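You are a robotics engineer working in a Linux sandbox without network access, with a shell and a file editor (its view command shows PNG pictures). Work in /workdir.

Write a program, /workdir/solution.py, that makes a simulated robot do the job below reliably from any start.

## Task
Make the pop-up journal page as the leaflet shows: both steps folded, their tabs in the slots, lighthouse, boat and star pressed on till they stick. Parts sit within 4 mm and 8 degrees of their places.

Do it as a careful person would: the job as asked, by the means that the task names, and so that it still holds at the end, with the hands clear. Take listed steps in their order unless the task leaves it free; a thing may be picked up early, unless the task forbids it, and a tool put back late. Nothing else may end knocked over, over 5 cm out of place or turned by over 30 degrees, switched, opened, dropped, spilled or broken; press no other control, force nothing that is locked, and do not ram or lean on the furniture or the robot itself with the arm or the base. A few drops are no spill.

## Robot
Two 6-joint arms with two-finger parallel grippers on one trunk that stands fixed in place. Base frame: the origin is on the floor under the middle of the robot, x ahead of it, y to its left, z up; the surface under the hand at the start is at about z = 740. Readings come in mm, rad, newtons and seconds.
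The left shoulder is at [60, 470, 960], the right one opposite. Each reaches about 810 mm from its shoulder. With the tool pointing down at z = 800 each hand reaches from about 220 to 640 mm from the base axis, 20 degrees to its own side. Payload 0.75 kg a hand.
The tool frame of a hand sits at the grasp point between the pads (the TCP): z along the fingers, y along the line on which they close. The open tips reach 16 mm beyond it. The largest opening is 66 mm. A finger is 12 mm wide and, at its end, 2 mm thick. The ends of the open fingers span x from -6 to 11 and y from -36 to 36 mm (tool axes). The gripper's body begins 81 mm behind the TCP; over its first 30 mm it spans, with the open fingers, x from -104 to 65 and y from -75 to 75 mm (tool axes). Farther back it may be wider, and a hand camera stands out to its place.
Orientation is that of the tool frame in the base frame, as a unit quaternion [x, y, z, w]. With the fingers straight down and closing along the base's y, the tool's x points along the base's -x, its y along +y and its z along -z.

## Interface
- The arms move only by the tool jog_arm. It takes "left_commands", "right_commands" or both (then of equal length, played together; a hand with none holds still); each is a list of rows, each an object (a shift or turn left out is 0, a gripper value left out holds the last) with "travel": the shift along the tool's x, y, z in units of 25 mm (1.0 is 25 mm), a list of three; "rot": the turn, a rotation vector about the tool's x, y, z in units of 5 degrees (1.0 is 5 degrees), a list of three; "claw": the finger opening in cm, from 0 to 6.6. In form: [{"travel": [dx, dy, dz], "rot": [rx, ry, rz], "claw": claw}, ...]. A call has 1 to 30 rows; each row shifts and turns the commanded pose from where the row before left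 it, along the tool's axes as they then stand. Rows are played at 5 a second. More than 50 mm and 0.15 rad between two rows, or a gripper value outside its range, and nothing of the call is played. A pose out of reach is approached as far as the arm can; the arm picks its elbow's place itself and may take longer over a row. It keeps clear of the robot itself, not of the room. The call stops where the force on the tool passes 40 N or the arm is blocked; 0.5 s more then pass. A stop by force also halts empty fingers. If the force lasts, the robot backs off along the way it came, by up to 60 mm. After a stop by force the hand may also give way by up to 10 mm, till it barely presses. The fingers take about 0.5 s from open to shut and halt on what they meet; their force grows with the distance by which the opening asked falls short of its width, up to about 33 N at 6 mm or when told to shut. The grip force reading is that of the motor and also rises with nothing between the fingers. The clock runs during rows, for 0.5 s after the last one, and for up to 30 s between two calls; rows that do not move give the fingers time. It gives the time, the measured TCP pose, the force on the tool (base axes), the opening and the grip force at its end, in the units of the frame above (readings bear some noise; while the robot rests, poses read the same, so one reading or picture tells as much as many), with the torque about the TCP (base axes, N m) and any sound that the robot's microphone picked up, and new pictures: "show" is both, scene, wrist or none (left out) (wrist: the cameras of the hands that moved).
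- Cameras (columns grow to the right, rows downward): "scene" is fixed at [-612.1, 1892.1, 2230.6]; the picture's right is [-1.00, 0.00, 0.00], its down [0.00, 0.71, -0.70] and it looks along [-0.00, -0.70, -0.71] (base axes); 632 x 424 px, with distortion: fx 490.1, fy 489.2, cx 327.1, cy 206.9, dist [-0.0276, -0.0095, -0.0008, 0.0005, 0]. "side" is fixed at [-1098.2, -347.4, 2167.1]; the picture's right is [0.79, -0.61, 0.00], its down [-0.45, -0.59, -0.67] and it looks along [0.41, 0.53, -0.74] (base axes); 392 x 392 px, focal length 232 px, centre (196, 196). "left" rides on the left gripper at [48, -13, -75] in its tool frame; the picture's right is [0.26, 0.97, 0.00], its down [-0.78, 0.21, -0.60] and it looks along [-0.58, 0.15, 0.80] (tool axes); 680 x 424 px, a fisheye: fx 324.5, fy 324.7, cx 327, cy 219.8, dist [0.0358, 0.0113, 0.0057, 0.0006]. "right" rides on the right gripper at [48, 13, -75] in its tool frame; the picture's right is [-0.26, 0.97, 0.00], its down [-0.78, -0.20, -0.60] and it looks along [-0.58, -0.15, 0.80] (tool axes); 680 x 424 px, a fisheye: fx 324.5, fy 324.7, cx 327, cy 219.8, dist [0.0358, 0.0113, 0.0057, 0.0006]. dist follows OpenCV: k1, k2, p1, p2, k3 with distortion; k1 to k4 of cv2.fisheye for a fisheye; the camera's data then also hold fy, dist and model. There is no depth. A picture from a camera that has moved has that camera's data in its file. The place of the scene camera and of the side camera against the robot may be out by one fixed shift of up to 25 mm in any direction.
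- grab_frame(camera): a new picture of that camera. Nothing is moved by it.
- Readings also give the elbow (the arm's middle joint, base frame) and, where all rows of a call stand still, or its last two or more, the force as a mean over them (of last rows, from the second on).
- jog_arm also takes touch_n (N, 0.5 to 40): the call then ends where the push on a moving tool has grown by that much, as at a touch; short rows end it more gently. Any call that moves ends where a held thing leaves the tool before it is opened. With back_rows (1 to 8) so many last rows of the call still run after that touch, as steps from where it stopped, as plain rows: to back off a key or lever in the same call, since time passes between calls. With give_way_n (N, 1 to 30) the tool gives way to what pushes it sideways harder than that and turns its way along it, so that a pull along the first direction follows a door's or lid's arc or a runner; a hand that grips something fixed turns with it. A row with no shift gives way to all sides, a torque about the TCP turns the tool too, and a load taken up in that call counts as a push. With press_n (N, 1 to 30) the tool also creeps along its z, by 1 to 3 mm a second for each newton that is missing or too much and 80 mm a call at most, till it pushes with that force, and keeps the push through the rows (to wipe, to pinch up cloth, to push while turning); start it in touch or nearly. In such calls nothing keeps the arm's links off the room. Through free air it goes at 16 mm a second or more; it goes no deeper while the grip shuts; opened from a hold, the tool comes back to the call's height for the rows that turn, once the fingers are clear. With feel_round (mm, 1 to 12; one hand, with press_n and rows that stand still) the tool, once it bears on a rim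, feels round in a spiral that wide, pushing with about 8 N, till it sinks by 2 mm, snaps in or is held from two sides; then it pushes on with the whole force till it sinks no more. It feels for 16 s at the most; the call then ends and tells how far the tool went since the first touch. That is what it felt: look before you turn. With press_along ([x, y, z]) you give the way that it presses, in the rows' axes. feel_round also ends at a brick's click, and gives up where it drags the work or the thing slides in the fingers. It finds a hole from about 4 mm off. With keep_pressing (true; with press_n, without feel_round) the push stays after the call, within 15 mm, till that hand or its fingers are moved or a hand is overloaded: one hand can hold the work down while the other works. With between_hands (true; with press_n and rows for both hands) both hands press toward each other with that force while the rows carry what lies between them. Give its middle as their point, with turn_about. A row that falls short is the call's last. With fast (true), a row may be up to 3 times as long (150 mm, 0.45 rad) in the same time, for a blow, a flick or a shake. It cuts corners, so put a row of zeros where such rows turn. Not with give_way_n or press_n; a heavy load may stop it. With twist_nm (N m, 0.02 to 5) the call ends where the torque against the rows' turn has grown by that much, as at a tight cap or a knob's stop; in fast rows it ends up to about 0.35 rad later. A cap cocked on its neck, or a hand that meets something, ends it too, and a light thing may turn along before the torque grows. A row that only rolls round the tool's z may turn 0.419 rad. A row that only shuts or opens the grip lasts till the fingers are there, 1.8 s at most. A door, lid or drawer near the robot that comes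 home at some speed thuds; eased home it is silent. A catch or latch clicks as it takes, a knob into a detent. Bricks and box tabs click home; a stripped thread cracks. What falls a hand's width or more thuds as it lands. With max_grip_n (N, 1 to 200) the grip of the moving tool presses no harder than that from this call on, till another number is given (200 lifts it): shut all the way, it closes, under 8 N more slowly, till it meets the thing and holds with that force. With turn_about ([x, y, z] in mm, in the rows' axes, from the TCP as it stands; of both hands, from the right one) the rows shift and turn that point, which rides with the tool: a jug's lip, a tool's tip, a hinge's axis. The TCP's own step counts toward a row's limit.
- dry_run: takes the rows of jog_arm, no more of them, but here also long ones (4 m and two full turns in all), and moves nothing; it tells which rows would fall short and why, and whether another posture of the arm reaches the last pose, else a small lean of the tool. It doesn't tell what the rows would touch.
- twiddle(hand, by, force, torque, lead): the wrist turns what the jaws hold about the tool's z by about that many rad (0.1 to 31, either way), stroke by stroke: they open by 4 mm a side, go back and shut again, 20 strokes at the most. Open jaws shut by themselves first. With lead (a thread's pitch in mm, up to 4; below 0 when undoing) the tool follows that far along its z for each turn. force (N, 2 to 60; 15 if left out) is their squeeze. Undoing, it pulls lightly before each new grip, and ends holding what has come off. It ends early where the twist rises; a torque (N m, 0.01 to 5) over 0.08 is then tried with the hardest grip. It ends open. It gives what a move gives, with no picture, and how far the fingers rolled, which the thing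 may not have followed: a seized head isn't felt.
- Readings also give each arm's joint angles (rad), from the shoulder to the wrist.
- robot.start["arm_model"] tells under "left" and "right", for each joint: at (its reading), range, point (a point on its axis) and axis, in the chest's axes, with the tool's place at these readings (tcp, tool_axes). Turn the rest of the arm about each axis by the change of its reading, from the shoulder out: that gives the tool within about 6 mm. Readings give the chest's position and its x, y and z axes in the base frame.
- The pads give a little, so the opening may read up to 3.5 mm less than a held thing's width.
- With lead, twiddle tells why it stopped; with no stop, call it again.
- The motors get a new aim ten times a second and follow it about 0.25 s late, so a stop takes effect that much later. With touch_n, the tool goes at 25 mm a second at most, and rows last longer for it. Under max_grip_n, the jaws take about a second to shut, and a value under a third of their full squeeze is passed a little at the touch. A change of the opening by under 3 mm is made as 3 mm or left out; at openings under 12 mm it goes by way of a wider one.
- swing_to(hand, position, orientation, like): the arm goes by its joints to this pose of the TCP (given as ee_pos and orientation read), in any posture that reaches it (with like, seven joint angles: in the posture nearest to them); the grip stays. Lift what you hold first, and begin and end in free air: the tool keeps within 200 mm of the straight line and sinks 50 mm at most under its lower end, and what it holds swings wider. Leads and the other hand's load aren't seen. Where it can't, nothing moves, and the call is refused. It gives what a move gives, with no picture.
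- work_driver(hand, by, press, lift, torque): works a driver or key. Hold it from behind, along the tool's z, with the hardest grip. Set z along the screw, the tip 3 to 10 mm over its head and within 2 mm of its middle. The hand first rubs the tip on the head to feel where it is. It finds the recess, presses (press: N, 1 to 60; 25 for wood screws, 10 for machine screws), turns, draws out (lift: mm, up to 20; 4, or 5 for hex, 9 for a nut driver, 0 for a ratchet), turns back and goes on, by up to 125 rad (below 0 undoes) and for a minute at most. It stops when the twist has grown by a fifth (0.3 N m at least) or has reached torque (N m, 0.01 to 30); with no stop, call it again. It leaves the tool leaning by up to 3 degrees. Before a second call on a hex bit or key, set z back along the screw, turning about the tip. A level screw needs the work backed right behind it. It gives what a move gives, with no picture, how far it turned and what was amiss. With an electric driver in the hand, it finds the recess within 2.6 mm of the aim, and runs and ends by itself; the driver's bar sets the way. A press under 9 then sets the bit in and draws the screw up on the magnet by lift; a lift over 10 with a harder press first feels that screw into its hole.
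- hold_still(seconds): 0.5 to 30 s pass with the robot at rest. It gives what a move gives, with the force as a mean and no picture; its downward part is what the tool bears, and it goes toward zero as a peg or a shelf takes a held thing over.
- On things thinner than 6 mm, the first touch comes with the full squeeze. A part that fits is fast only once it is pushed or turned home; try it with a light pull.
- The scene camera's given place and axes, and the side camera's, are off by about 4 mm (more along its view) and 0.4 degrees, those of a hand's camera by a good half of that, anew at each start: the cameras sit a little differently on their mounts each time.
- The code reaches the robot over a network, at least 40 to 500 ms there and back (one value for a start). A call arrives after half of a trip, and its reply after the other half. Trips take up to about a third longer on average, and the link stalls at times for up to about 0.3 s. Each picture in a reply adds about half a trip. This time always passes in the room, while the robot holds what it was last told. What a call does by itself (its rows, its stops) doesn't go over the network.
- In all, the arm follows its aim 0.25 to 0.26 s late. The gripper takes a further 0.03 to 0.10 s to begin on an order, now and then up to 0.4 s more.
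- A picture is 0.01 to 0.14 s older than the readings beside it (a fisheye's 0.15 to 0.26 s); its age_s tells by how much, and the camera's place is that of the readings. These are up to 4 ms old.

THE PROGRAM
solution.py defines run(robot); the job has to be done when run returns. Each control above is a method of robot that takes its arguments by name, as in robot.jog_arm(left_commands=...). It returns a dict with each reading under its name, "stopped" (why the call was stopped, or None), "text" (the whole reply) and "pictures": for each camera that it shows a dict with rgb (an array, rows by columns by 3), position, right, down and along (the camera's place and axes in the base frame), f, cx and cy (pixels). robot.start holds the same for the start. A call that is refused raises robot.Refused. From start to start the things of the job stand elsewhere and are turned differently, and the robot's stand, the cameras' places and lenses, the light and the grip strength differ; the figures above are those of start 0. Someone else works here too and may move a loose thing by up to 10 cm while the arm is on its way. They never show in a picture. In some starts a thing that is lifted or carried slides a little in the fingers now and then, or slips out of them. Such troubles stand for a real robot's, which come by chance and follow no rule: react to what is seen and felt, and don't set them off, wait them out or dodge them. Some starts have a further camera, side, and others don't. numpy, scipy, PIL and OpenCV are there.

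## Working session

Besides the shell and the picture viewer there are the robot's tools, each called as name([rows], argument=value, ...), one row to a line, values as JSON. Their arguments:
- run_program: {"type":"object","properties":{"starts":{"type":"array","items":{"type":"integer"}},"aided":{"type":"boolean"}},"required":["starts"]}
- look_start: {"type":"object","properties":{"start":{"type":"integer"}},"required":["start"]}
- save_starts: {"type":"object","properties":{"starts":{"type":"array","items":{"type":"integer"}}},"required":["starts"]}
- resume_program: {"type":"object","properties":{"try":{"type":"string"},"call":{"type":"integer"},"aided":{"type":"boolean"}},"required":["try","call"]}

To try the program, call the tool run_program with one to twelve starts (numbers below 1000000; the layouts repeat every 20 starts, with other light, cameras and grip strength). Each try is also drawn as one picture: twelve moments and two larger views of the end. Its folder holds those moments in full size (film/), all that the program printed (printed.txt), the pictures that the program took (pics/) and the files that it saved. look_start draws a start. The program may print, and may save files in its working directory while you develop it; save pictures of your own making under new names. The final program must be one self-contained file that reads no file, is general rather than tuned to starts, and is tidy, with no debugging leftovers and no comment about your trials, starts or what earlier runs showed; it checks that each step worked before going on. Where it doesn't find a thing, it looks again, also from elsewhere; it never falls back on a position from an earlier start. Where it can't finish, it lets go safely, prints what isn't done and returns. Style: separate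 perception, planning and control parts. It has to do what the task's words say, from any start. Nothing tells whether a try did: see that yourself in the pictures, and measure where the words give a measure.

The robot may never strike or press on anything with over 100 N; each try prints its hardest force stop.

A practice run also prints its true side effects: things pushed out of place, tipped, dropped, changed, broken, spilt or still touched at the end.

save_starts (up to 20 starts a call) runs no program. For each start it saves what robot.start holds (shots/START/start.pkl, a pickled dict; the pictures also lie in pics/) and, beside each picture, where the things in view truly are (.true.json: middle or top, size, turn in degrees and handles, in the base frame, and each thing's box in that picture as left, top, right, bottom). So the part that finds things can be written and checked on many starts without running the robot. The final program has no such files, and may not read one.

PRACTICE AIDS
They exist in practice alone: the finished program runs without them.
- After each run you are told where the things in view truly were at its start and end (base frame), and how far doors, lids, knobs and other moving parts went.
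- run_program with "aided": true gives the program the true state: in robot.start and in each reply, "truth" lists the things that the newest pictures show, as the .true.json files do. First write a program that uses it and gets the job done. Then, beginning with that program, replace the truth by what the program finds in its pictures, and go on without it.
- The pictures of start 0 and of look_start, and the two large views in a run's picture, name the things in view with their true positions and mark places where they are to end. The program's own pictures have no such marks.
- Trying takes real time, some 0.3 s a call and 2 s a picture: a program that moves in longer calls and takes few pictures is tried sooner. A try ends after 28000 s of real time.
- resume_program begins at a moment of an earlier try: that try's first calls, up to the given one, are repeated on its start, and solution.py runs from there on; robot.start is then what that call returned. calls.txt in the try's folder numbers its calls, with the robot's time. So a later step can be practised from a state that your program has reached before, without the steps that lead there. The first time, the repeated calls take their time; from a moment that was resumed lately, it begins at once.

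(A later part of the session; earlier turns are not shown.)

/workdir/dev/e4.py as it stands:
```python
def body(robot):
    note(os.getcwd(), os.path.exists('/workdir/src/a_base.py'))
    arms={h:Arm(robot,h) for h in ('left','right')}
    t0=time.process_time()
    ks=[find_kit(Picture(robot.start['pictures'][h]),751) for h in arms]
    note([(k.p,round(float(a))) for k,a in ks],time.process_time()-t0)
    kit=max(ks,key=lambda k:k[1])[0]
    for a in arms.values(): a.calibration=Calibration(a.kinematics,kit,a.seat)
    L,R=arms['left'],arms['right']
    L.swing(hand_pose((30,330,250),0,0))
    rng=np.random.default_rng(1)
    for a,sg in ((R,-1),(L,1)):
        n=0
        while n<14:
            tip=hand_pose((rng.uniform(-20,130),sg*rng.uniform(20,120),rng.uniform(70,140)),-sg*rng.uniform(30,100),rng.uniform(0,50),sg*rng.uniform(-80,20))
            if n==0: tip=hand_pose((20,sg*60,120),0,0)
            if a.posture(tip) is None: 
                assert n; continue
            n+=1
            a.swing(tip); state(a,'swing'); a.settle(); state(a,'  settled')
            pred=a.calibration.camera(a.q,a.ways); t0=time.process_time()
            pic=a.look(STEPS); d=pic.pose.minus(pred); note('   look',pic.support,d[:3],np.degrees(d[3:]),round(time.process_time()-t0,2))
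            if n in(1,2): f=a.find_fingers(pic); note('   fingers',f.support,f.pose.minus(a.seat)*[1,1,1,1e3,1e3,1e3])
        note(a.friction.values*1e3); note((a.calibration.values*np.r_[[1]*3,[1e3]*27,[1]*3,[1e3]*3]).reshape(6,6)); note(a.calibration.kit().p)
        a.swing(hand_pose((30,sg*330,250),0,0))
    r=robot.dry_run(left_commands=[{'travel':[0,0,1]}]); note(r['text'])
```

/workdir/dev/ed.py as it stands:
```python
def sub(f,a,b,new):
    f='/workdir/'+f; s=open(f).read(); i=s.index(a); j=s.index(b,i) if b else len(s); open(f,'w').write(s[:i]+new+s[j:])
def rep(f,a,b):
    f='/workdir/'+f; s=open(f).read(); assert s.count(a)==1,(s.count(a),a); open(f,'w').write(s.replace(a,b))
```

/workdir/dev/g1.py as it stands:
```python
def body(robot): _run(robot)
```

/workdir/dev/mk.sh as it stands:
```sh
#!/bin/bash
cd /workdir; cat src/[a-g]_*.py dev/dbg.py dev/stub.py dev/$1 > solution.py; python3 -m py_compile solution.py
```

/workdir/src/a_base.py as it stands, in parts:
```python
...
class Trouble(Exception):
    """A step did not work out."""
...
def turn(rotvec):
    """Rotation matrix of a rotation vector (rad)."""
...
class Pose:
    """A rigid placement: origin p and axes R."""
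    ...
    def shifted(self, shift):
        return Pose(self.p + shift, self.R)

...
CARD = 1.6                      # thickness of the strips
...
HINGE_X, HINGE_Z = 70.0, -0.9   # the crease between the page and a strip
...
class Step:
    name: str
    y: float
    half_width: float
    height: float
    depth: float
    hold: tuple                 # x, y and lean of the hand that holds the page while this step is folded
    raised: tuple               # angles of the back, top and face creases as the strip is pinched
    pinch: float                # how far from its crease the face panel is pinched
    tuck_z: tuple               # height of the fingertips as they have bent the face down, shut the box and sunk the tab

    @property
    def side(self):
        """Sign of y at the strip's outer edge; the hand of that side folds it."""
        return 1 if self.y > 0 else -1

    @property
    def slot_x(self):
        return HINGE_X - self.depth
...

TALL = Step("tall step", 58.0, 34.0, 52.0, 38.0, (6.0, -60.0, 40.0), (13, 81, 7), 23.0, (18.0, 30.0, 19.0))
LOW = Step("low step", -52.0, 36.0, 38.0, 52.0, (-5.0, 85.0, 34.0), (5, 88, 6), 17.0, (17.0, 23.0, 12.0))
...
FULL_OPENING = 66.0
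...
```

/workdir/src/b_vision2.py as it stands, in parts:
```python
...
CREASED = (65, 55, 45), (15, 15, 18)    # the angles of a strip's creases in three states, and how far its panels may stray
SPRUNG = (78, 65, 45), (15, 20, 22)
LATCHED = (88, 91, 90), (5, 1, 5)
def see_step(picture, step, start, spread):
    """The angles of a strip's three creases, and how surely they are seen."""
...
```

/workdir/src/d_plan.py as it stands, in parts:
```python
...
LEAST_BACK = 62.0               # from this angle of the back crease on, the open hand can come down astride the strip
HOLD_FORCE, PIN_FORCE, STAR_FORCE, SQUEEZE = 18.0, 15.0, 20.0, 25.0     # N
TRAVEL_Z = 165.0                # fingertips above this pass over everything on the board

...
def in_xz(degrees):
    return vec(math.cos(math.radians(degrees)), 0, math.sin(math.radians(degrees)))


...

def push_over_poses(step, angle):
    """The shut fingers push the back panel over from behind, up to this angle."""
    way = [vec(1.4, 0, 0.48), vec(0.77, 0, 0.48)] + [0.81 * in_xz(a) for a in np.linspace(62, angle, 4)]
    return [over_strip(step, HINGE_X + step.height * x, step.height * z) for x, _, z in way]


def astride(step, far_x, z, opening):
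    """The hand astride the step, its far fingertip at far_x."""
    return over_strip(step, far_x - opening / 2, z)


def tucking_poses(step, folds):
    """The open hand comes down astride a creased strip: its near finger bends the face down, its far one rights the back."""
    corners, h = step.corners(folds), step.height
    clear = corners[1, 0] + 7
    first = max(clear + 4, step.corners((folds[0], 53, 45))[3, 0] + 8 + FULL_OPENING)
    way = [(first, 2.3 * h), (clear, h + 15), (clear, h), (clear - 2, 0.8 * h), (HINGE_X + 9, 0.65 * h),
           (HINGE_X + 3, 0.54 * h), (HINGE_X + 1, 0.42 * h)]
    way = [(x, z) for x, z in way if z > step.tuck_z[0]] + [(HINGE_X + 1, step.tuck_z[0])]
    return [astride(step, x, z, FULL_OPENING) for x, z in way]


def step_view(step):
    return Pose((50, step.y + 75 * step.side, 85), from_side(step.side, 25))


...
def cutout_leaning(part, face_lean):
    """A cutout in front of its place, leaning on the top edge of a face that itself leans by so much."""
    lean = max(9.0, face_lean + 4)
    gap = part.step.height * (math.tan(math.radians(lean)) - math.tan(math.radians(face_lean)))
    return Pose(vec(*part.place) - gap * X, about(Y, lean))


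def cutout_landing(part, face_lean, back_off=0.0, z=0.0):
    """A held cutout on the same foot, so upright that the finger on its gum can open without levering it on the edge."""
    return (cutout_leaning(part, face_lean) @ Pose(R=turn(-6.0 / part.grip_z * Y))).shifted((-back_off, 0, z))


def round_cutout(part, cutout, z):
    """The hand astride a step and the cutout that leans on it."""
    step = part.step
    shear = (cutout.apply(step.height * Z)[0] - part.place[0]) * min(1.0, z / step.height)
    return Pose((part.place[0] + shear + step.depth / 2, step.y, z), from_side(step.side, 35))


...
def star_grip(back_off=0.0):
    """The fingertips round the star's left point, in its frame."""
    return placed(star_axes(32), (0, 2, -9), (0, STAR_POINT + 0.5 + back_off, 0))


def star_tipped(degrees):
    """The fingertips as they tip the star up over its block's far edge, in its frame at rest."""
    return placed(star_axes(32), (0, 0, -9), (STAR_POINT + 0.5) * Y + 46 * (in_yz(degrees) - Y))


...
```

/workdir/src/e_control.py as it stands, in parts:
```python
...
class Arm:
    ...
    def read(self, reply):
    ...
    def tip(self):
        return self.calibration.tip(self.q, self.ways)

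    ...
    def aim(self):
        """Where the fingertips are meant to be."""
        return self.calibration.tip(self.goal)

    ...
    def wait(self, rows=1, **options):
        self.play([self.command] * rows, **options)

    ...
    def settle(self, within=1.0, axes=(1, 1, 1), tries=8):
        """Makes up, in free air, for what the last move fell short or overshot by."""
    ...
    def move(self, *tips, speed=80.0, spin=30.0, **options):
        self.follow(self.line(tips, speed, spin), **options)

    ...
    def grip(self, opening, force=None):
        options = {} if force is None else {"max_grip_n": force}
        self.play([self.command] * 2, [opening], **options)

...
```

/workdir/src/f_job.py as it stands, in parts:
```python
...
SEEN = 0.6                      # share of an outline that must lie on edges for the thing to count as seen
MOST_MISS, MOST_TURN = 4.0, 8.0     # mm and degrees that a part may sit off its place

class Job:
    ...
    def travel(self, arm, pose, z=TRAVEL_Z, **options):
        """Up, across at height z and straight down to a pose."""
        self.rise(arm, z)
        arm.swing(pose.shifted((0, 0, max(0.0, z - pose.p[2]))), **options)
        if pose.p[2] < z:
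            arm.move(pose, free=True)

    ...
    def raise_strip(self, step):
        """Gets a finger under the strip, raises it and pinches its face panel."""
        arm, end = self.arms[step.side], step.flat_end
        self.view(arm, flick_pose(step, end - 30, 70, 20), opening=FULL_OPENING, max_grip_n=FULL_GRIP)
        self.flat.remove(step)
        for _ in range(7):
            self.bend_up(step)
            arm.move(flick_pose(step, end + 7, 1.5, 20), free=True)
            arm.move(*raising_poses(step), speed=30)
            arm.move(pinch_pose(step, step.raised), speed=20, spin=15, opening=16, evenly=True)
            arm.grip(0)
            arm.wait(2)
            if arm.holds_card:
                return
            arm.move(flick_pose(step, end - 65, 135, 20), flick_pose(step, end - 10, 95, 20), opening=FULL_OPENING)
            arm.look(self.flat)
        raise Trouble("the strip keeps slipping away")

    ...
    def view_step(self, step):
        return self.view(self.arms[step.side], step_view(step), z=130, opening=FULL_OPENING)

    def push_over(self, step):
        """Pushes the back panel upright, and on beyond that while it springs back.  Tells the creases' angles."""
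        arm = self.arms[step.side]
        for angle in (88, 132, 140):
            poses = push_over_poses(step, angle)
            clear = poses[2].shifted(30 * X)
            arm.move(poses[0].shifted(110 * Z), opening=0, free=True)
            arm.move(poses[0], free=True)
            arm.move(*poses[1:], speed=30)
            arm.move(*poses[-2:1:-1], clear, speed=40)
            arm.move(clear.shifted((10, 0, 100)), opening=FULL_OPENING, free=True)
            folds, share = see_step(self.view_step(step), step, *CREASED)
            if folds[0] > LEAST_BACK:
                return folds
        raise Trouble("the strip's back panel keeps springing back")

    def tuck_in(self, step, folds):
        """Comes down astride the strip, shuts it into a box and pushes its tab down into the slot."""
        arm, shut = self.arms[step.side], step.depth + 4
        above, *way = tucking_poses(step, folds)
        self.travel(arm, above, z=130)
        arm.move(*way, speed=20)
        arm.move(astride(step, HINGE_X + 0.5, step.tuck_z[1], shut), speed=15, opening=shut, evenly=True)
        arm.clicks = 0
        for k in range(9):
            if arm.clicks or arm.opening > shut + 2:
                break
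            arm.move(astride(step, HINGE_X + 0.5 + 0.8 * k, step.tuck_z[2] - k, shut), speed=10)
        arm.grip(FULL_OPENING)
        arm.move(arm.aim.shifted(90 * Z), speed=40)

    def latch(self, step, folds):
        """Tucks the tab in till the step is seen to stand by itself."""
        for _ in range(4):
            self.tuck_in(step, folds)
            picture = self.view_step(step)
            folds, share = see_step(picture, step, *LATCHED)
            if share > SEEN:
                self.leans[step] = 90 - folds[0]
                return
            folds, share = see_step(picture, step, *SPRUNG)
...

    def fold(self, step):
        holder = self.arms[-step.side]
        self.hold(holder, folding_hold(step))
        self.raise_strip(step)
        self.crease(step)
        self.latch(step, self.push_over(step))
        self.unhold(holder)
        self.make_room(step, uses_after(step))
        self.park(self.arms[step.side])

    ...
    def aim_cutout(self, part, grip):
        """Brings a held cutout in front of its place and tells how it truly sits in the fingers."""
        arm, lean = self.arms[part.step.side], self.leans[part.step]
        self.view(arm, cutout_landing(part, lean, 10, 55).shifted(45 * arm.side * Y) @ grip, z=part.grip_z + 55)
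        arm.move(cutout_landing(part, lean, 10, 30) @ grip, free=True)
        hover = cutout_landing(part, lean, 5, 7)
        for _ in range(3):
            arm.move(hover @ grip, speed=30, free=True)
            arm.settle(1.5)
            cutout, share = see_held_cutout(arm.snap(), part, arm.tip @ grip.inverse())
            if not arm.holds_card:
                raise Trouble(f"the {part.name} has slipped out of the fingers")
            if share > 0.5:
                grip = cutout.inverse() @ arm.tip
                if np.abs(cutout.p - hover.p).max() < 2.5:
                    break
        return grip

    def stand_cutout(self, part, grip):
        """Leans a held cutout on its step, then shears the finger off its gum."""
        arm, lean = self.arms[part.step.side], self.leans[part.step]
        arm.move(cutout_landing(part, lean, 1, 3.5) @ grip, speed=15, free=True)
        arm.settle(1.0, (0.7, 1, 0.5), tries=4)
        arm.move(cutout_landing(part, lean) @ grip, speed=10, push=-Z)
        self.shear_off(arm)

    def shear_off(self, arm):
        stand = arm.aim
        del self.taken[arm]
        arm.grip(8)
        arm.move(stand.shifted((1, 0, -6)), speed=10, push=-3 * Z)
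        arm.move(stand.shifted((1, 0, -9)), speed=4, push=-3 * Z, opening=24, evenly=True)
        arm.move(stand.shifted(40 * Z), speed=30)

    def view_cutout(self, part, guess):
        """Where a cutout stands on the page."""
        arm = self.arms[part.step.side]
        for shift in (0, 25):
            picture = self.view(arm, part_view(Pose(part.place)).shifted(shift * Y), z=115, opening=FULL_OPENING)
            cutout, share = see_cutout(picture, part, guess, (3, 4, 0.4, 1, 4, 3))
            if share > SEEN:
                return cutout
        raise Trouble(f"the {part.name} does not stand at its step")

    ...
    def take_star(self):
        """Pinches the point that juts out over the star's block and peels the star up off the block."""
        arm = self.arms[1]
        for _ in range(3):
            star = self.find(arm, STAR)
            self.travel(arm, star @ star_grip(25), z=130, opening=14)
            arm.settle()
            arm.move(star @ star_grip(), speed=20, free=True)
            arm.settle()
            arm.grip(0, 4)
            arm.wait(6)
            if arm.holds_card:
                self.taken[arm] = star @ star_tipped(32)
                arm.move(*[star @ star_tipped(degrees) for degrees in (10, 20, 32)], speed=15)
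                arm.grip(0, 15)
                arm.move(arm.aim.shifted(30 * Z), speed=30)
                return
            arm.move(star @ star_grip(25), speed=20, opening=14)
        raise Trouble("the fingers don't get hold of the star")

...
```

```bash
cd /workdir && grep 'RES\|Error\|Trouble' runs/$(ls runs | tail -1)/notes.txt
```

```text
RES 26 17 17 23 b90 [84 84 56] s16 tab20 z38 w66 [84 97 55] s21 tab4 z20 w66 [86 89 84] s18 tab3 z24 w57 0
RES 26 17 21 23 b81 [78 89 62] s16 tab19 z37 w66 [83 98 58] s23 tab3 z18 w66 [91 85 92] s20 tab2 z21 w55 0
RES 26 15 15 18 b83 [80 86 64] s18 tab19 z37 w66 [82 99 60] s25 tab3 z16 w66 [90 89 86] s23 tab0 z16 w56 0
RES 26 17 17 19 b82 [79 85 64] s19 tab21 z39 w66 [84 95 60] s24 tab5 z19 w66 [86 87 91] s25 tab4 z18 w56 0
RES 30 15 18 20 b81 [78 79 78] s22 tab24 z40 w66 [81 93 69] s29 tab7 z17 w66 [89 82 95] s26 tab6 z19 w55 0
RES 13 17 21 23 b81 [78 94 54] s11 tab15 z38 w66 [80 101 56] s23 tab4 z18 w66 [88 87 90] s20 tab3 z22 w56 0
RES 22 17 19 21 b83 [81 85 72] s18 tab16 z36 w66 [81 96 63] s27 tab5 z17 w66 [86 88 92] s24 tab4 z19 w56 0
RES 26 17 17 23 b80 [78 83 77] s20 tab20 z38 w66 [79 97 64] s27 tab6 z19 w66 [87 85 94] s24 tab5 z21 w55 0
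RES 26 17 21 23 b81 [79 87 70] s17 tab17 z37 w66 [81 96 63] s26 tab5 z19 w66 [90 82 92] s23 tab6 z22 w56 0
RES 26 15 15 18 b83 [79 82 75] s21 tab21 z38 w66 [80 97 65] s29 tab5 z16 w66 [89 84 92] s26 tab4 z17 w56 0
RES 26 17 17 19 b81 [77 87 73] s18 tab18 z38 w66 [79 98 64] s27 tab5 z18 w66 [88 87 93] s24 tab3 z18 w55 0
RES 30 15 18 20 b80 [76 84 79] s22 tab20 z37 w66 [80 96 67] s30 tab5 z15 w66 [87 85 95] s26 tab5 z18 w55 0
RES 13 17 21 23 b80 [78 98 53] s8 tab11 z37 w66 [78 103 57] s25 tab3 z17 w66 [88 85 90] s23 tab5 z21 w57 0
RES 22 17 19 21 b81 [78 88 70] s16 tab16 z37 w66 [78 99 64] s28 tab5 z17 w66 [90 85 94] s24 tab3 z18 w55 0
```

```bash
cd /workdir && cat > /tmp/p.py <<'E'
exec(open('/workdir/dev/ed.py').read())
f='src/a_base.py'
rep(f,'''    tuck_z: tuple               # height of the fingertips as they have bent the face down, shut the box and sunk the tab
''','''    landing: float              # ... and where a finger comes down on it to tuck it in
    tuck_z: tuple               # height of the fingertips as they bend the face down, begin and end shutting, sink the tab
''')
sub(f,'TALL = Step(','STEPS = ','''TALL = Step("tall step", y=58.0, half_width=34.0, height=52.0, depth=38.0, hold=(6.0, -60.0, 40.0),
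            raised=(13, 81, 7), pinch=23.0, landing=34.0, tuck_z=(18.0, 18.0, 30.0, 19.0))
LOW = Step("low step", y=-52.0, half_width=36.0, height=38.0, depth=52.0, hold=(-5.0, 85.0, 34.0),
           raised=(5, 88, 6), pinch=17.0, landing=29.0, tuck_z=(15.5, 18.0, 20.0, 11.0))
''')
f='src/d_plan.py'
sub(f,'def tucking_poses','def step_view','''def tucking_poses(step, back):
    """The open hand comes down astride a creased strip: its near finger bends the face down, its far one rights the back."""
    folds, h = (back, 57, 44), step.height
    corners = step.corners(folds)
    x, _, z = corners[2] + step.landing * in_xz(sum(folds))
    clear = corners[1, 0] + 7
    way = [(x + FULL_OPENING, 2.3 * h), (x + FULL_OPENING, z - 4), (clear, h + 6), (clear, h), (clear - 2, 0.8 * h),
           (HINGE_X + 9, 0.65 * h), (HINGE_X + 3, 0.54 * h), (HINGE_X + 1, 0.42 * h), (HINGE_X + 1, step.tuck_z[0]),
           (HINGE_X + 1, step.tuck_z[1])]
    return [astride(step, x, z, FULL_OPENING) for x, z in way]


''')
rep(f,'max(9.0, face_lean + 4)','max(9.5, face_lean + 4)')
sub(f,'def cutout_landing','def round_cutout','''def cutout_landing(part, face_lean, back_off=0.0, z=0.0):
    """A held cutout short of that: the opening finger draws it along by its gum, and must not lever it on the edge."""
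    upright = cutout_leaning(part, face_lean) @ Pose(R=turn(-2.2 / part.step.height * Y))
    return upright.shifted((CARD / 2 - RELEASE_OPENING / 2 - back_off, 0, z))


''')
rep(f,'TRAVEL_Z = 165.0','RELEASE_OPENING = 8.0\nTRAVEL_Z = 165.0')
f='src/f_job.py'
sub(f,'    def push_over','    def fold(','''    def push_over(self, step):
        """Pushes the back panel upright, and on beyond that while it springs back.  Tells the angle that it keeps."""
        arm = self.arms[step.side]
        for angle in (88, 132, 140):
            poses = push_over_poses(step, angle)
            clear = poses[2].shifted(30 * X)
            arm.move(poses[0].shifted(110 * Z), opening=0, free=True)
            arm.move(poses[0], free=True)
            arm.move(*poses[1:], speed=30)
            arm.move(*poses[-2:1:-1], clear, speed=40)
            arm.move(clear.shifted((10, 0, 100)), opening=FULL_OPENING, free=True)
            (back, _, _), _ = see_step(self.view_step(step), step, *CREASED)
            if back > LEAST_BACK:
                return back
        raise Trouble("the strip's back panel keeps springing back")

    def tuck_in(self, step, back):
        """Comes down astride the strip, shuts it into a box and pushes its tab down into the slot."""
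        arm, shut = self.arms[step.side], step.depth + 3.5
        above, *way = tucking_poses(step, back)
        self.travel(arm, above, z=130)
        arm.move(*way, speed=20)
        arm.clicks = 0
        arm.move(astride(step, HINGE_X + 0.5, step.tuck_z[2], shut), speed=15, opening=shut, evenly=True)
        for k in range(10):
            if arm.clicks or arm.opening > shut + 2.5:
                break
            arm.move(astride(step, HINGE_X + 0.5 + 0.8 * k, max(5.0, step.tuck_z[3] - k), shut), speed=10)
        arm.grip(FULL_OPENING)
        arm.move(arm.aim.shifted(90 * Z), speed=40)

    def latch(self, step, back):
        """Tucks the tab in till the step is seen to stand by itself."""
        for _ in range(6):
            self.tuck_in(step, back)
            picture = self.view_step(step)
            (back, _, _), share = see_step(picture, step, *LATCHED)
            if share > SEEN:
                self.leans[step] = 90 - back
                return
            (back, _, _), _ = see_step(picture, step, *SPRUNG)
            if back < LEAST_BACK:
                back = self.push_over(step)
        raise Trouble("the tab does not stay in its slot")

''')
sub(f,'    def stand_cutout','    def view_cutout','''    def stand_cutout(self, part, grip):
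        """Stands a held cutout in front of its step, shifts it sideways into line and lets it lean on the step."""
        arm, lean = self.arms[part.step.side], self.leans[part.step]
        arm.move(cutout_landing(part, lean, 0, 3.5) @ grip, speed=15, free=True)
        arm.settle(1.2, (0.7, 0.7, 0.5), tries=4)
        landed = cutout_landing(part, lean, 0, -0.5) @ grip
        arm.move(landed, speed=10)
        for _ in range(4):
            arm.wait(2)
            miss = (arm.tip.p - landed.p) * (0.5, 0.8, 0)
            if np.linalg.norm(miss) < 0.8:
                break
            arm.move(arm.aim.shifted(-miss), speed=5)
        self.shear_off(arm)

    def shear_off(self, arm):
        """Opens the fingers and slides them down the standing part, which frees them from its gum."""
        stand = arm.aim
        del self.taken[arm]
        arm.grip(RELEASE_OPENING)
        arm.move(stand.shifted((0.5, 0, -8)), speed=10)
        arm.move(stand.shifted((1, 0, -12)), speed=5, opening=24, evenly=True)
        arm.move(stand.shifted(40 * Z), speed=30)

''')
rep(f,'hover = cutout_landing(part, lean, 5, 7)','hover = cutout_landing(part, lean, 2, 7)')
sub(f,'''            if arm.holds_card:
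                self.taken[arm] = star @''','''            arm.move(star @ star_grip(25), speed=20, opening=14)''','''            if 0.15 < arm.opening < ASKEW_OPENING:
                arm.move(*[star @ star_tipped(degrees) for degrees in (10, 20, 32)], speed=15)
                arm.grip(0, 15)
                arm.wait(3)
            if arm.holds_card:
                self.taken[arm] = arm.aim
                arm.move(arm.aim.shifted(30 * Z), speed=30)
                return
''')
rep(f,'MOST_MISS, MOST_TURN =','ASKEW_OPENING = 8.5             # the most that a card lying askew between the fingers keeps them apart\nMOST_MISS, MOST_TURN =')
E
python3 /tmp/p.py; dev/mk.sh g1.py
```

```text
(no output)
```

run_program(starts=[11,12,13,15,16,19], aided=true)

```text
start 11: the program ran to its end; ended at 711 s after 358 calls; force stops 0; side effects: none; picture: runs/060_start11/film.png
truly, at the start (base frame, mm): gummed lighthouse cutout middle [352.0, 250.0, 796.0], turned -90.0 degrees; gummed boat cutout middle [350.0, -190.0, 783.0], turned -90.0 degrees; gummed paper star middle [450.0, 250.0, 779.0], turned -90.0 degrees; pop-up page middle [302.0, 30.0, 750.0], turned -90.0 degrees; pop-up page low step back middle [391.0, -22.0, 750.0], turned to 0.1 degrees (shut 90.0, open 0.0); pop-up page tall step back middle [398.0, 88.0, 750.0], turned to 0.1 degrees (shut 90.0, open 0.0); pop-up project board middle [380.0, 30.0, 759.0], turned -90.0 degrees; pop-up page low step top middle [436.0, -22.0, 750.0], turned to 0.0 degrees (shut 90.0, open 0.0); pop-up page tall step top middle [443.0, 88.0, 750.0], turned to 0.0 degrees (shut 90.0, open 0.0); pop-up page tall step face middle [488.0, 88.0, 750.0], turned to 0.0 degrees (shut 90.0, open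 0.0); pop-up page low step face middle [481.0, -22.0, 750.0], turned to 0.0 degrees (shut 90.0, open 0.0); pop-up leaflet middle [662.0, 49.0, 873.0], turned -89.0 degrees
truly, at the end (base frame, mm): gummed lighthouse cutout middle [333.0, 92.0, 799.0], turned -89.0 degrees; gummed boat cutout middle [321.0, -17.0, 786.0], turned -89.0 degrees; gummed paper star middle [271.0, 96.0, 752.0], turned -89.0 degrees; pop-up page tall step top middle [353.0, 92.0, 802.0], turned to 91.1 degrees (shut 90.0, open 0.0); pop-up page tall step face middle [334.0, 92.0, 776.0], turned to 89.7 degrees (shut 90.0, open 0.0); pop-up page tall step back middle [372.0, 92.0, 776.0], turned to 89.0 degrees (shut 90.0, open 0.0); pop-up page low step top middle [349.0, -18.0, 788.0], turned to 92.8 degrees (shut 90.0, open 0.0); pop-up page low step face middle [322.0, -18.0, 769.0], turned to 88.6 degrees (shut 90.0, open 0.0); pop-up page low step back middle [374.0, -18.0, 769.0], turned to 87.2 degrees (shut 90.0, open 0.0); cotton cloth middle [548.0, 569.0, 759.0], its own corners [[619.0, 681.0, 755.0], [523.0, 645.0, 741.0], [414.0, 637.0, 741.0], [594.0, 463.0, 741.0]], 31% lying open; pop-up page middle [302.0, 34.0, 750.0], turned -89.0 degrees; pop-up project board middle [381.0, 30.0, 759.0], turned -90.0 degrees
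truly, parts that move: pop-up page low step back turns from 90 (shut) to 0 (open) degrees: 0.1 at the start, 0 to 87.4 on the way, 87.2 at the end; pop-up page tall step back turns from 90 (shut) to 0 (open) degrees: 0.1 at the start, 0 to 131.7 on the way, 89 at the end; pop-up page low step top turns from 90 (shut) to 0 (open) degrees: 0 at the start, 0 to 111.9 on the way, 92.8 at the end; pop-up page tall step top turns from 90 (shut) to 0 (open) degrees: 0 at the start, 0 to 109.2 on the way, 91.1 at the end; pop-up page tall step face turns from 90 (shut) to 0 (open) degrees: 0 at the start, 0 to 93.9 on the way, 89.7 at the end; pop-up page low step face turns from 90 (shut) to 0 (open) degrees: 0 at the start, 0 to 98.8 on the way, 88.6 at the end
The lighthouse sits 1.2 mm and 1.4 degrees off its place.
The boat sits 1.6 mm and 1.5 degrees off its place.
The star sits 0.6 mm and 0.1 degrees off its place.
The page is done.

start 12: the program ran to its end; ended at 916 s after 380 calls; force stops 0; side effects: none; picture: runs/060_start12/film.png
truly, at the start (base frame, mm): gummed lighthouse cutout middle [302.0, 200.0, 796.0], turned -90.0 degrees; gummed boat cutout middle [300.0, -240.0, 783.0], turned -90.0 degrees; gummed paper star middle [400.0, 200.0, 779.0], turned -90.0 degrees; pop-up page low step back middle [341.0, -72.0, 750.0], turned to 0.1 degrees (shut 90.0, open 0.0); pop-up page middle [252.0, -20.0, 750.0], turned -90.0 degrees; pop-up project board middle [330.0, -20.0, 759.0], turned -90.0 degrees; pop-up page low step top middle [386.0, -72.0, 750.0], turned to 0.0 degrees (shut 90.0, open 0.0); pop-up page tall step back middle [348.0, 38.0, 750.0], turned to 0.1 degrees (shut 90.0, open 0.0); pop-up page low step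 face middle [431.0, -72.0, 750.0], turned to 0.0 degrees (shut 90.0, open 0.0); pop-up page tall step top middle [393.0, 38.0, 750.0], turned to 0.0 degrees (shut 90.0, open 0.0); pop-up page tall step face middle [438.0, 38.0, 750.0], turned to 0.0 degrees (shut 90.0, open 0.0); pop-up leaflet middle [605.0, -20.0, 873.0], turned -90.0 degrees; cotton cloth middle [498.0, 519.0, 759.0], its own corners [[570.0, 631.0, 755.0], [473.0, 595.0, 741.0], [364.0, 587.0, 741.0], [544.0, 413.0, 741.0]], 31% lying open
truly, at the end (base frame, mm): gummed lighthouse cutout middle [326.0, 45.0, 799.0], turned -91.0 degrees; gummed boat cutout middle [310.0, -64.0, 786.0], turned -91.0 degrees; gummed paper star middle [266.0, 49.0, 752.0], turned -92.0 degrees; pop-up page tall step top middle [346.0, 44.0, 802.0], turned to 89.6 degrees (shut 90.0, open 0.0); pop-up page tall step face middle [328.0, 44.0, 776.0], turned to 91.1 degrees (shut 90.0, open 0.0); pop-up page tall step back middle [366.0, 43.0, 776.0], turned to 90.4 degrees (shut 90.0, open 0.0); pop-up page low step top middle [338.0, -66.0, 788.0], turned to 91.1 degrees (shut 90.0, open 0.0); pop-up page low step face middle [312.0, -65.0, 769.0], turned to 90.2 degrees (shut 90.0, open 0.0); pop-up page low step back middle [364.0, -67.0, 769.0], turned to 88.9 degrees (shut 90.0, open 0.0); cotton cloth middle [498.0, 519.0, 759.0], its own corners [[570.0, 631.0, 755.0], [473.0, 595.0, 741.0], [364.0, 587.0, 741.0], [544.0, 413.0, 741.0]], 31% lying open; pop-up page middle [295.0, -13.0, 750.0], turned -91.0 degrees; pop-up project board middle [332.0, -19.0, 759.0], turned -90.0 degrees
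truly, parts that move: pop-up page low step back turns from 90 (shut) to 0 (open) degrees: 0.1 at the start, 0 to 90.6 on the way, 88.9 at the end; pop-up page low step top turns from 90 (shut) to 0 (open) degrees: 0 at the start, 0 to 109.2 on the way, 91.1 at the end; pop-up page tall step back turns from 90 (shut) to 0 (open) degrees: 0.1 at the start, 0 to 131.5 on the way, 90.4 at the end; pop-up page low step face turns from 90 (shut) to 0 (open) degrees: 0 at the start, 0 to 97.2 on the way, 90.2 at the end; pop-up page tall step top turns from 90 (shut) to 0 (open) degrees: 0 at the start, 0 to 110.6 on the way, 89.6 at the end; pop-up page tall step face turns from 90 (shut) to 0 (open) degrees: 0 at the start, 0 to 95.5 on the way, 91.1 at the end
The lighthouse sits 0.5 mm and 0.9 degrees off its place.
The boat sits 1.3 mm and 0.4 degrees off its place.
The star sits 0.4 mm and 0.2 degrees off its place.
The page is done.

start 13: the program did not end by itself; ended at 658 s after 336 calls; force stops 0; side effects: popup star is still touched; picture: runs/060_start13/film.png
truly, at the start (base frame, mm): gummed lighthouse cutout middle [402.0, 200.0, 796.0], turned -90.0 degrees; gummed boat cutout middle [400.0, -240.0, 783.0], turned -90.0 degrees; gummed paper star middle [500.0, 200.0, 779.0], turned -90.0 degrees; pop-up page low step back middle [441.0, -72.0, 750.0], turned to 0.1 degrees (shut 90.0, open 0.0); pop-up page low step top middle [486.0, -72.0, 750.0], turned to 0.0 degrees (shut 90.0, open 0.0); pop-up page middle [352.0, -20.0, 750.0], turned -90.0 degrees; pop-up project board middle [430.0, -20.0, 759.0], turned -90.0 degrees; pop-up page low step face middle [531.0, -72.0, 750.0], turned to 0.0 degrees (shut 90.0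, open 0.0); pop-up page tall step back middle [448.0, 38.0, 750.0], turned to 0.1 degrees (shut 90.0, open 0.0); pop-up page tall step top middle [493.0, 38.0, 750.0], turned to 0.0 degrees (shut 90.0, open 0.0); pop-up page tall step face middle [538.0, 38.0, 750.0], turned to 0.0 degrees (shut 90.0, open 0.0); pop-up leaflet middle [712.0, -14.0, 873.0], turned -91.0 degrees
truly, at the end (base frame, mm): gummed lighthouse cutout middle [387.0, 41.0, 799.0], turned -90.0 degrees; gummed boat cutout middle [375.0, -66.0, 785.0], turned -90.0 degrees; gummed paper star middle [327.0, 44.0, 759.0], turned -91.0 degrees; pop-up page tall step face middle [389.0, 42.0, 776.0], turned to 90.9 degrees (shut 90.0, open 0.0); pop-up page tall step top middle [408.0, 42.0, 802.0], turned to 90.0 degrees (shut 90.0, open 0.0); pop-up page middle [357.0, -16.0, 750.0], turned -90.0 degrees; pop-up page tall step back middle [427.0, 42.0, 776.0], turned to 90.2 degrees (shut 90.0, open 0.0); pop-up page low step face middle [377.0, -68.0, 769.0], turned to 87.6 degrees (shut 90.0, open 0.0); pop-up page low step top middle [403.0, -68.0, 788.0], turned to 93.8 degrees (shut 90.0, open 0.0); pop-up project board middle [432.0, -19.0, 759.0], turned -90.0 degrees; pop-up page low step back middle [428.0, -68.0, 769.0], turned to 86.3 degrees (shut 90.0, open 0.0); pop-up leaflet middle [712.0, -14.0, 873.0], turned -91.0 degrees
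truly, parts that move: pop-up page low step back turns from 90 (shut) to 0 (open) degrees: 0.1 at the start, 0 to 89 on the way, 86.3 at the end; pop-up page low step top turns from 90 (shut) to 0 (open) degrees: 0 at the start, 0 to 112.3 on the way, 93.8 at the end; pop-up page low step face turns from 90 (shut) to 0 (open) degrees: 0 at the start, 0 to 99.4 on the way, 87.6 at the end; pop-up page tall step back turns from 90 (shut) to 0 (open) degrees: 0.1 at the start, -0 to 134.1 on the way, 90.2 at the end; pop-up page tall step top turns from 90 (shut) to 0 (open) degrees: 0 at the start, 0 to 112.3 on the way, 90 at the end; pop-up page tall step face turns from 90 (shut) to 0 (open) degrees: 0 at the start, 0 to 98.1 on the way, 90.9 at the end
The lighthouse sits 1.6 mm and 0.5 degrees off its place.
The boat sits 2.6 mm and 2.6 degrees off its place.

start 15: the program ran to its end; ended at 707 s after 364 calls; force stops 0; side effects: none; picture: runs/060_start15/film.png
truly, at the start (base frame, mm): gummed lighthouse cutout middle [352.0, 200.0, 796.0], turned -90.0 degrees; gummed boat cutout middle [350.0, -240.0, 783.0], turned -90.0 degrees; gummed paper star middle [450.0, 200.0, 779.0], turned -90.0 degrees; pop-up page low step back middle [391.0, -72.0, 750.0], turned to 0.1 degrees (shut 90.0, open 0.0); pop-up page middle [302.0, -20.0, 750.0], turned -90.0 degrees; pop-up project board middle [380.0, -20.0, 759.0], turned -90.0 degrees; pop-up page low step top middle [436.0, -72.0, 750.0], turned to 0.0 degrees (shut 90.0, open 0.0); pop-up page tall step back middle [398.0, 38.0, 750.0], turned to 0.1 degrees (shut 90.0, open 0.0); pop-up page low step face middle [481.0, -72.0, 750.0], turned to 0.0 degrees (shut 90.0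, open 0.0); pop-up page tall step top middle [443.0, 38.0, 750.0], turned to 0.0 degrees (shut 90.0, open 0.0); pop-up page tall step face middle [488.0, 38.0, 750.0], turned to 0.0 degrees (shut 90.0, open 0.0); pop-up leaflet middle [663.0, -14.0, 873.0], turned -92.0 degrees; cotton cloth middle [548.0, 519.0, 759.0], its own corners [[620.0, 631.0, 755.0], [523.0, 595.0, 741.0], [414.0, 587.0, 741.0], [594.0, 413.0, 741.0]], 31% lying open
truly, at the end (base frame, mm): gummed lighthouse cutout middle [334.0, 38.0, 799.0], turned -90.0 degrees; gummed boat cutout middle [321.0, -73.0, 785.0], turned -90.0 degrees; gummed paper star middle [275.0, 44.0, 752.0], turned -91.0 degrees; pop-up page tall step top middle [355.0, 38.0, 802.0], turned to 89.6 degrees (shut 90.0, open 0.0); pop-up page tall step face middle [337.0, 39.0, 776.0], turned to 91.2 degrees (shut 90.0, open 0.0); pop-up page tall step back middle [374.0, 38.0, 776.0], turned to 90.5 degrees (shut 90.0, open 0.0); pop-up page low step top middle [349.0, -72.0, 788.0], turned to 90.9 degrees (shut 90.0, open 0.0); pop-up page low step face middle [323.0, -71.0, 769.0], turned to 90.4 degrees (shut 90.0, open 0.0); pop-up page low step back middle [374.0, -72.0, 769.0], turned to 89.1 degrees (shut 90.0, open 0.0); cotton cloth middle [548.0, 519.0, 759.0], its own corners [[620.0, 631.0, 755.0], [523.0, 595.0, 741.0], [414.0, 587.0, 741.0], [594.0, 413.0, 741.0]], 31% lying open; pop-up page middle [304.0, -19.0, 750.0], turned -90.0 degrees; pop-up project board middle [381.0, -20.0, 759.0], turned -90.0 degrees
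truly, parts that move: pop-up page low step back turns from 90 (shut) to 0 (open) degrees: 0.1 at the start, 0 to 89.3 on the way, 89.1 at the end; pop-up page low step top turns from 90 (shut) to 0 (open) degrees: 0 at the start, 0 to 111.8 on the way, 90.9 at the end; pop-up page tall step back turns from 90 (shut) to 0 (open) degrees: 0.1 at the start, -0 to 134.4 on the way, 90.5 at the end; pop-up page low step face turns from 90 (shut) to 0 (open) degrees: 0 at the start, 0 to 96.9 on the way, 90.4 at the end; pop-up page tall step top turns from 90 (shut) to 0 (open) degrees: 0 at the start, 0 to 110.1 on the way, 89.6 at the end; pop-up page tall step face turns from 90 (shut) to 0 (open) degrees: 0 at the start, 0 to 94.8 on the way, 91.2 at the end
The lighthouse sits 0.5 mm and 1.0 degrees off its place.
The boat sits 1.3 mm and 0.5 degrees off its place.
The star sits 1.6 mm and 0.5 degrees off its place.
The page is done.

start 16: the program ran to its end; ended at 874 s after 373 calls; force stops 0; side effects: none; picture: runs/060_start16/film.png
truly, at the start (base frame, mm): gummed lighthouse cutout middle [352.0, 250.0, 796.0], turned -90.0 degrees; gummed boat cutout middle [350.0, -190.0, 783.0], turned -90.0 degrees; gummed paper star middle [450.0, 250.0, 779.0], turned -90.0 degrees; pop-up page middle [302.0, 30.0, 750.0], turned -90.0 degrees; pop-up page low step back middle [391.0, -22.0, 750.0], turned to 0.1 degrees (shut 90.0, open 0.0); pop-up project board middle [380.0, 30.0, 759.0], turned -90.0 degrees; pop-up page low step top middle [436.0, -22.0, 750.0], turned to 0.0 degrees (shut 90.0, open 0.0); pop-up page tall step back middle [398.0, 88.0, 750.0], turned to 0.1 degrees (shut 90.0, open 0.0); pop-up page low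 step face middle [481.0, -22.0, 750.0], turned to 0.0 degrees (shut 90.0, open 0.0); pop-up page tall step top middle [443.0, 88.0, 750.0], turned to 0.0 degrees (shut 90.0, open 0.0); cotton cloth middle [548.0, 569.0, 759.0], its own corners [[620.0, 681.0, 755.0], [523.0, 645.0, 741.0], [414.0, 637.0, 741.0], [594.0, 463.0, 741.0]], 31% lying open; pop-up page tall step face middle [488.0, 88.0, 750.0], turned to 0.0 degrees (shut 90.0, open 0.0); pop-up leaflet middle [655.0, 30.0, 873.0], turned -90.0 degrees
truly, at the end (base frame, mm): gummed lighthouse cutout middle [332.0, 94.0, 798.0], turned -90.0 degrees; gummed boat cutout middle [320.0, -17.0, 785.0], turned -90.0 degrees; gummed paper star middle [273.0, 98.0, 752.0], turned -91.0 degrees; pop-up page tall step top middle [353.0, 94.0, 802.0], turned to 89.2 degrees (shut 90.0, open 0.0); pop-up page tall step face middle [335.0, 94.0, 776.0], turned to 91.4 degrees (shut 90.0, open 0.0); pop-up page tall step back middle [373.0, 94.0, 776.0], turned to 90.8 degrees (shut 90.0, open 0.0); pop-up page low step top middle [348.0, -16.0, 789.0], turned to 91.9 degrees (shut 90.0, open 0.0); pop-up page low step face middle [322.0, -16.0, 771.0], turned to 89.3 degrees (shut 90.0, open 0.0); pop-up page low step back middle [373.0, -16.0, 769.0], turned to 86.7 degrees (shut 90.0, open 0.0); cotton cloth middle [548.0, 569.0, 759.0], its own corners [[620.0, 681.0, 755.0], [523.0, 645.0, 741.0], [414.0, 637.0, 741.0], [594.0, 463.0, 741.0]], 31% lying open; pop-up page middle [303.0, 36.0, 750.0], turned -90.0 degrees; pop-up project board middle [381.0, 30.0, 759.0], turned -90.0 degrees
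truly, parts that move: pop-up page low step back turns from 90 (shut) to 0 (open) degrees: 0.1 at the start, 0 to 89.6 on the way, 86.7 at the end; pop-up page low step top turns from 90 (shut) to 0 (open) degrees: 0 at the start, 0 to 112.2 on the way, 91.9 at the end; pop-up page tall step back turns from 90 (shut) to 0 (open) degrees: 0.1 at the start, -0 to 132.9 on the way, 90.8 at the end; pop-up page low step face turns from 90 (shut) to 0 (open) degrees: 0 at the start, 0 to 100.4 on the way, 89.3 at the end; pop-up page tall step top turns from 90 (shut) to 0 (open) degrees: 0 at the start, 0 to 109.7 on the way, 89.2 at the end; pop-up page tall step face turns from 90 (shut) to 0 (open) degrees: 0 at the start, 0 to 92.8 on the way, 91.4 at the end
The lighthouse sits 0.5 mm and 1.4 degrees off its place.
The boat sits 1.9 mm and 1.6 degrees off its place.
The star sits 0.2 mm and 0.2 degrees off its place.
The page is done.

start 19: the program ran to its end; ended at 820 s after 355 calls; force stops 0; side effects: none; picture: runs/060_start19/film.png
truly, at the start (base frame, mm): gummed lighthouse cutout middle [402.0, 250.0, 796.0], turned -90.0 degrees; gummed boat cutout middle [400.0, -190.0, 783.0], turned -90.0 degrees; gummed paper star middle [500.0, 250.0, 779.0], turned -90.0 degrees; pop-up page tall step back middle [448.0, 88.0, 750.0], turned to 0.1 degrees (shut 90.0, open 0.0); pop-up page tall step top middle [493.0, 88.0, 750.0], turned to 0.0 degrees (shut 90.0, open 0.0); pop-up page middle [352.0, 30.0, 750.0], turned -90.0 degrees; pop-up page low step back middle [441.0, -22.0, 750.0], turned to 0.1 degrees (shut 90.0, open 0.0); pop-up page tall step face middle [538.0, 88.0, 750.0], turned to 0.0 degrees (shut 90.0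, open 0.0); pop-up project board middle [430.0, 30.0, 759.0], turned -90.0 degrees; pop-up page low step top middle [486.0, -22.0, 750.0], turned to 0.0 degrees (shut 90.0, open 0.0); pop-up page low step face middle [531.0, -22.0, 750.0], turned to 0.0 degrees (shut 90.0, open 0.0); pop-up leaflet middle [712.0, 53.0, 873.0], turned -89.0 degrees; cotton cloth middle [598.0, 569.0, 759.0], its own corners [[669.0, 681.0, 755.0], [573.0, 645.0, 741.0], [464.0, 637.0, 741.0], [644.0, 463.0, 741.0]], 31% lying open
truly, at the end (base frame, mm): gummed lighthouse cutout middle [386.0, 92.0, 798.0], turned -89.0 degrees; gummed boat cutout middle [374.0, -19.0, 785.0], turned -89.0 degrees; gummed paper star middle [326.0, 95.0, 752.0], turned -90.0 degrees; pop-up page tall step top middle [407.0, 92.0, 802.0], turned to 90.0 degrees (shut 90.0, open 0.0); pop-up page tall step face middle [388.0, 92.0, 776.0], turned to 90.7 degrees (shut 90.0, open 0.0); pop-up page tall step back middle [426.0, 92.0, 776.0], turned to 90.0 degrees (shut 90.0, open 0.0); pop-up page low step top middle [401.0, -18.0, 788.0], turned to 90.1 degrees (shut 90.0, open 0.0); pop-up page low step face middle [376.0, -19.0, 769.0], turned to 91.2 degrees (shut 90.0, open 0.0); pop-up page low step back middle [428.0, -18.0, 769.0], turned to 90.0 degrees (shut 90.0, open 0.0); cotton cloth middle [598.0, 569.0, 759.0], its own corners [[669.0, 681.0, 755.0], [573.0, 645.0, 741.0], [464.0, 637.0, 741.0], [644.0, 463.0, 741.0]], 31% lying open; pop-up page middle [357.0, 33.0, 750.0], turned -89.0 degrees; pop-up project board middle [432.0, 30.0, 759.0], turned -90.0 degrees
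truly, parts that move: pop-up page tall step back turns from 90 (shut) to 0 (open) degrees: 0.1 at the start, 0 to 132.3 on the way, 90 at the end; pop-up page tall step top turns from 90 (shut) to 0 (open) degrees: 0 at the start, 0 to 110.2 on the way, 90 at the end; pop-up page low step back turns from 90 (shut) to 0 (open) degrees: 0.1 at the start, 0 to 90.4 on the way, 90 at the end; pop-up page tall step face turns from 90 (shut) to 0 (open) degrees: 0 at the start, 0 to 95 on the way, 90.7 at the end; pop-up page low step top turns from 90 (shut) to 0 (open) degrees: 0 at the start, 0 to 112.5 on the way, 90.1 at the end; pop-up page low step face turns from 90 (shut) to 0 (open) degrees: 0 at the start, 0 to 99.5 on the way, 91.2 at the end
The lighthouse sits 0.3 mm and 0.8 degrees off its place.
The boat sits 0.4 mm and 1.3 degrees off its place.
The star sits 0.3 mm and 0.6 degrees off its place.
The page is done.
```

```bash
cd /workdir; ls runs | tail -12; ls runs/060_start13; tail -25 runs/060_start13/printed.txt | cut -c1-260; tail -8 runs/060_start13/calls.txt | cut -c1-260; wc src/*.py
```

```text
058_start11
058_start12
058_start13
058_start2
058_start8
059_start8
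060_start11
060_start12
060_start13
060_start15
060_start16
060_start19
calls.txt
film
film.png
fold.low.ck
fold.tall.ck
latch.low.ck
latch.tall.ck
lay_star.star.ck
make_room.low.ck
make_room.tall.ck
mount_cutout.boat.ck
mount_cutout.lighthouse.ck
p005.png
p007.png
p009.png
p011.png
p015.png
p017.png
p019.png
p022.png
p027.png
p034.png
p065.png
p073.png
p088.png
p097.png
p104.png
p136.png
p147.png
p161.png
p170.png
p184.png
p187.png
p200.png
p206.png
p227.png
p232.png
p245.png
p248.png
p261.png
p267.png
p287.png
p292.png
p310.png
p312.png
p316.png
p318.png
p330.png
p333.png
pics
press_cutout.boat.ck
press_cutout.lighthouse.ck
printed.txt
push_over.low.ck
push_over.tall.ck
raise_strip.low.ck
raise_strip.tall.ck
solution.py
stand_cutout.boat.ck
stand_cutout.lighthouse.ck
take_star.star.ck
The lighthouse sits 1.6 mm and 0.5 degrees off its place.
The boat sits 2.6 mm and 2.6 degrees off its place.
329 647.6 s jog_arm
330 648.4 s jog_arm
331 650.4 s jog_arm
332 651.2 s jog_arm
333 652.2 s jog_arm
334 656.4 s jog_arm
335 657.2 s jog_arm
336 658.2 s jog_arm
  213  1039  7900 src/a_base.py
  233  1498 11582 src/b_vision.py
  156  1130  8331 src/b_vision2.py
  168   930  8047 src/c_model.py
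  217  1249  8951 src/d_plan.py
  246  1252 11666 src/e_control.py
  483  2272 22435 src/f_job.py
   20    78   818 src/g_run.py
 1736  9448 79730 total
```

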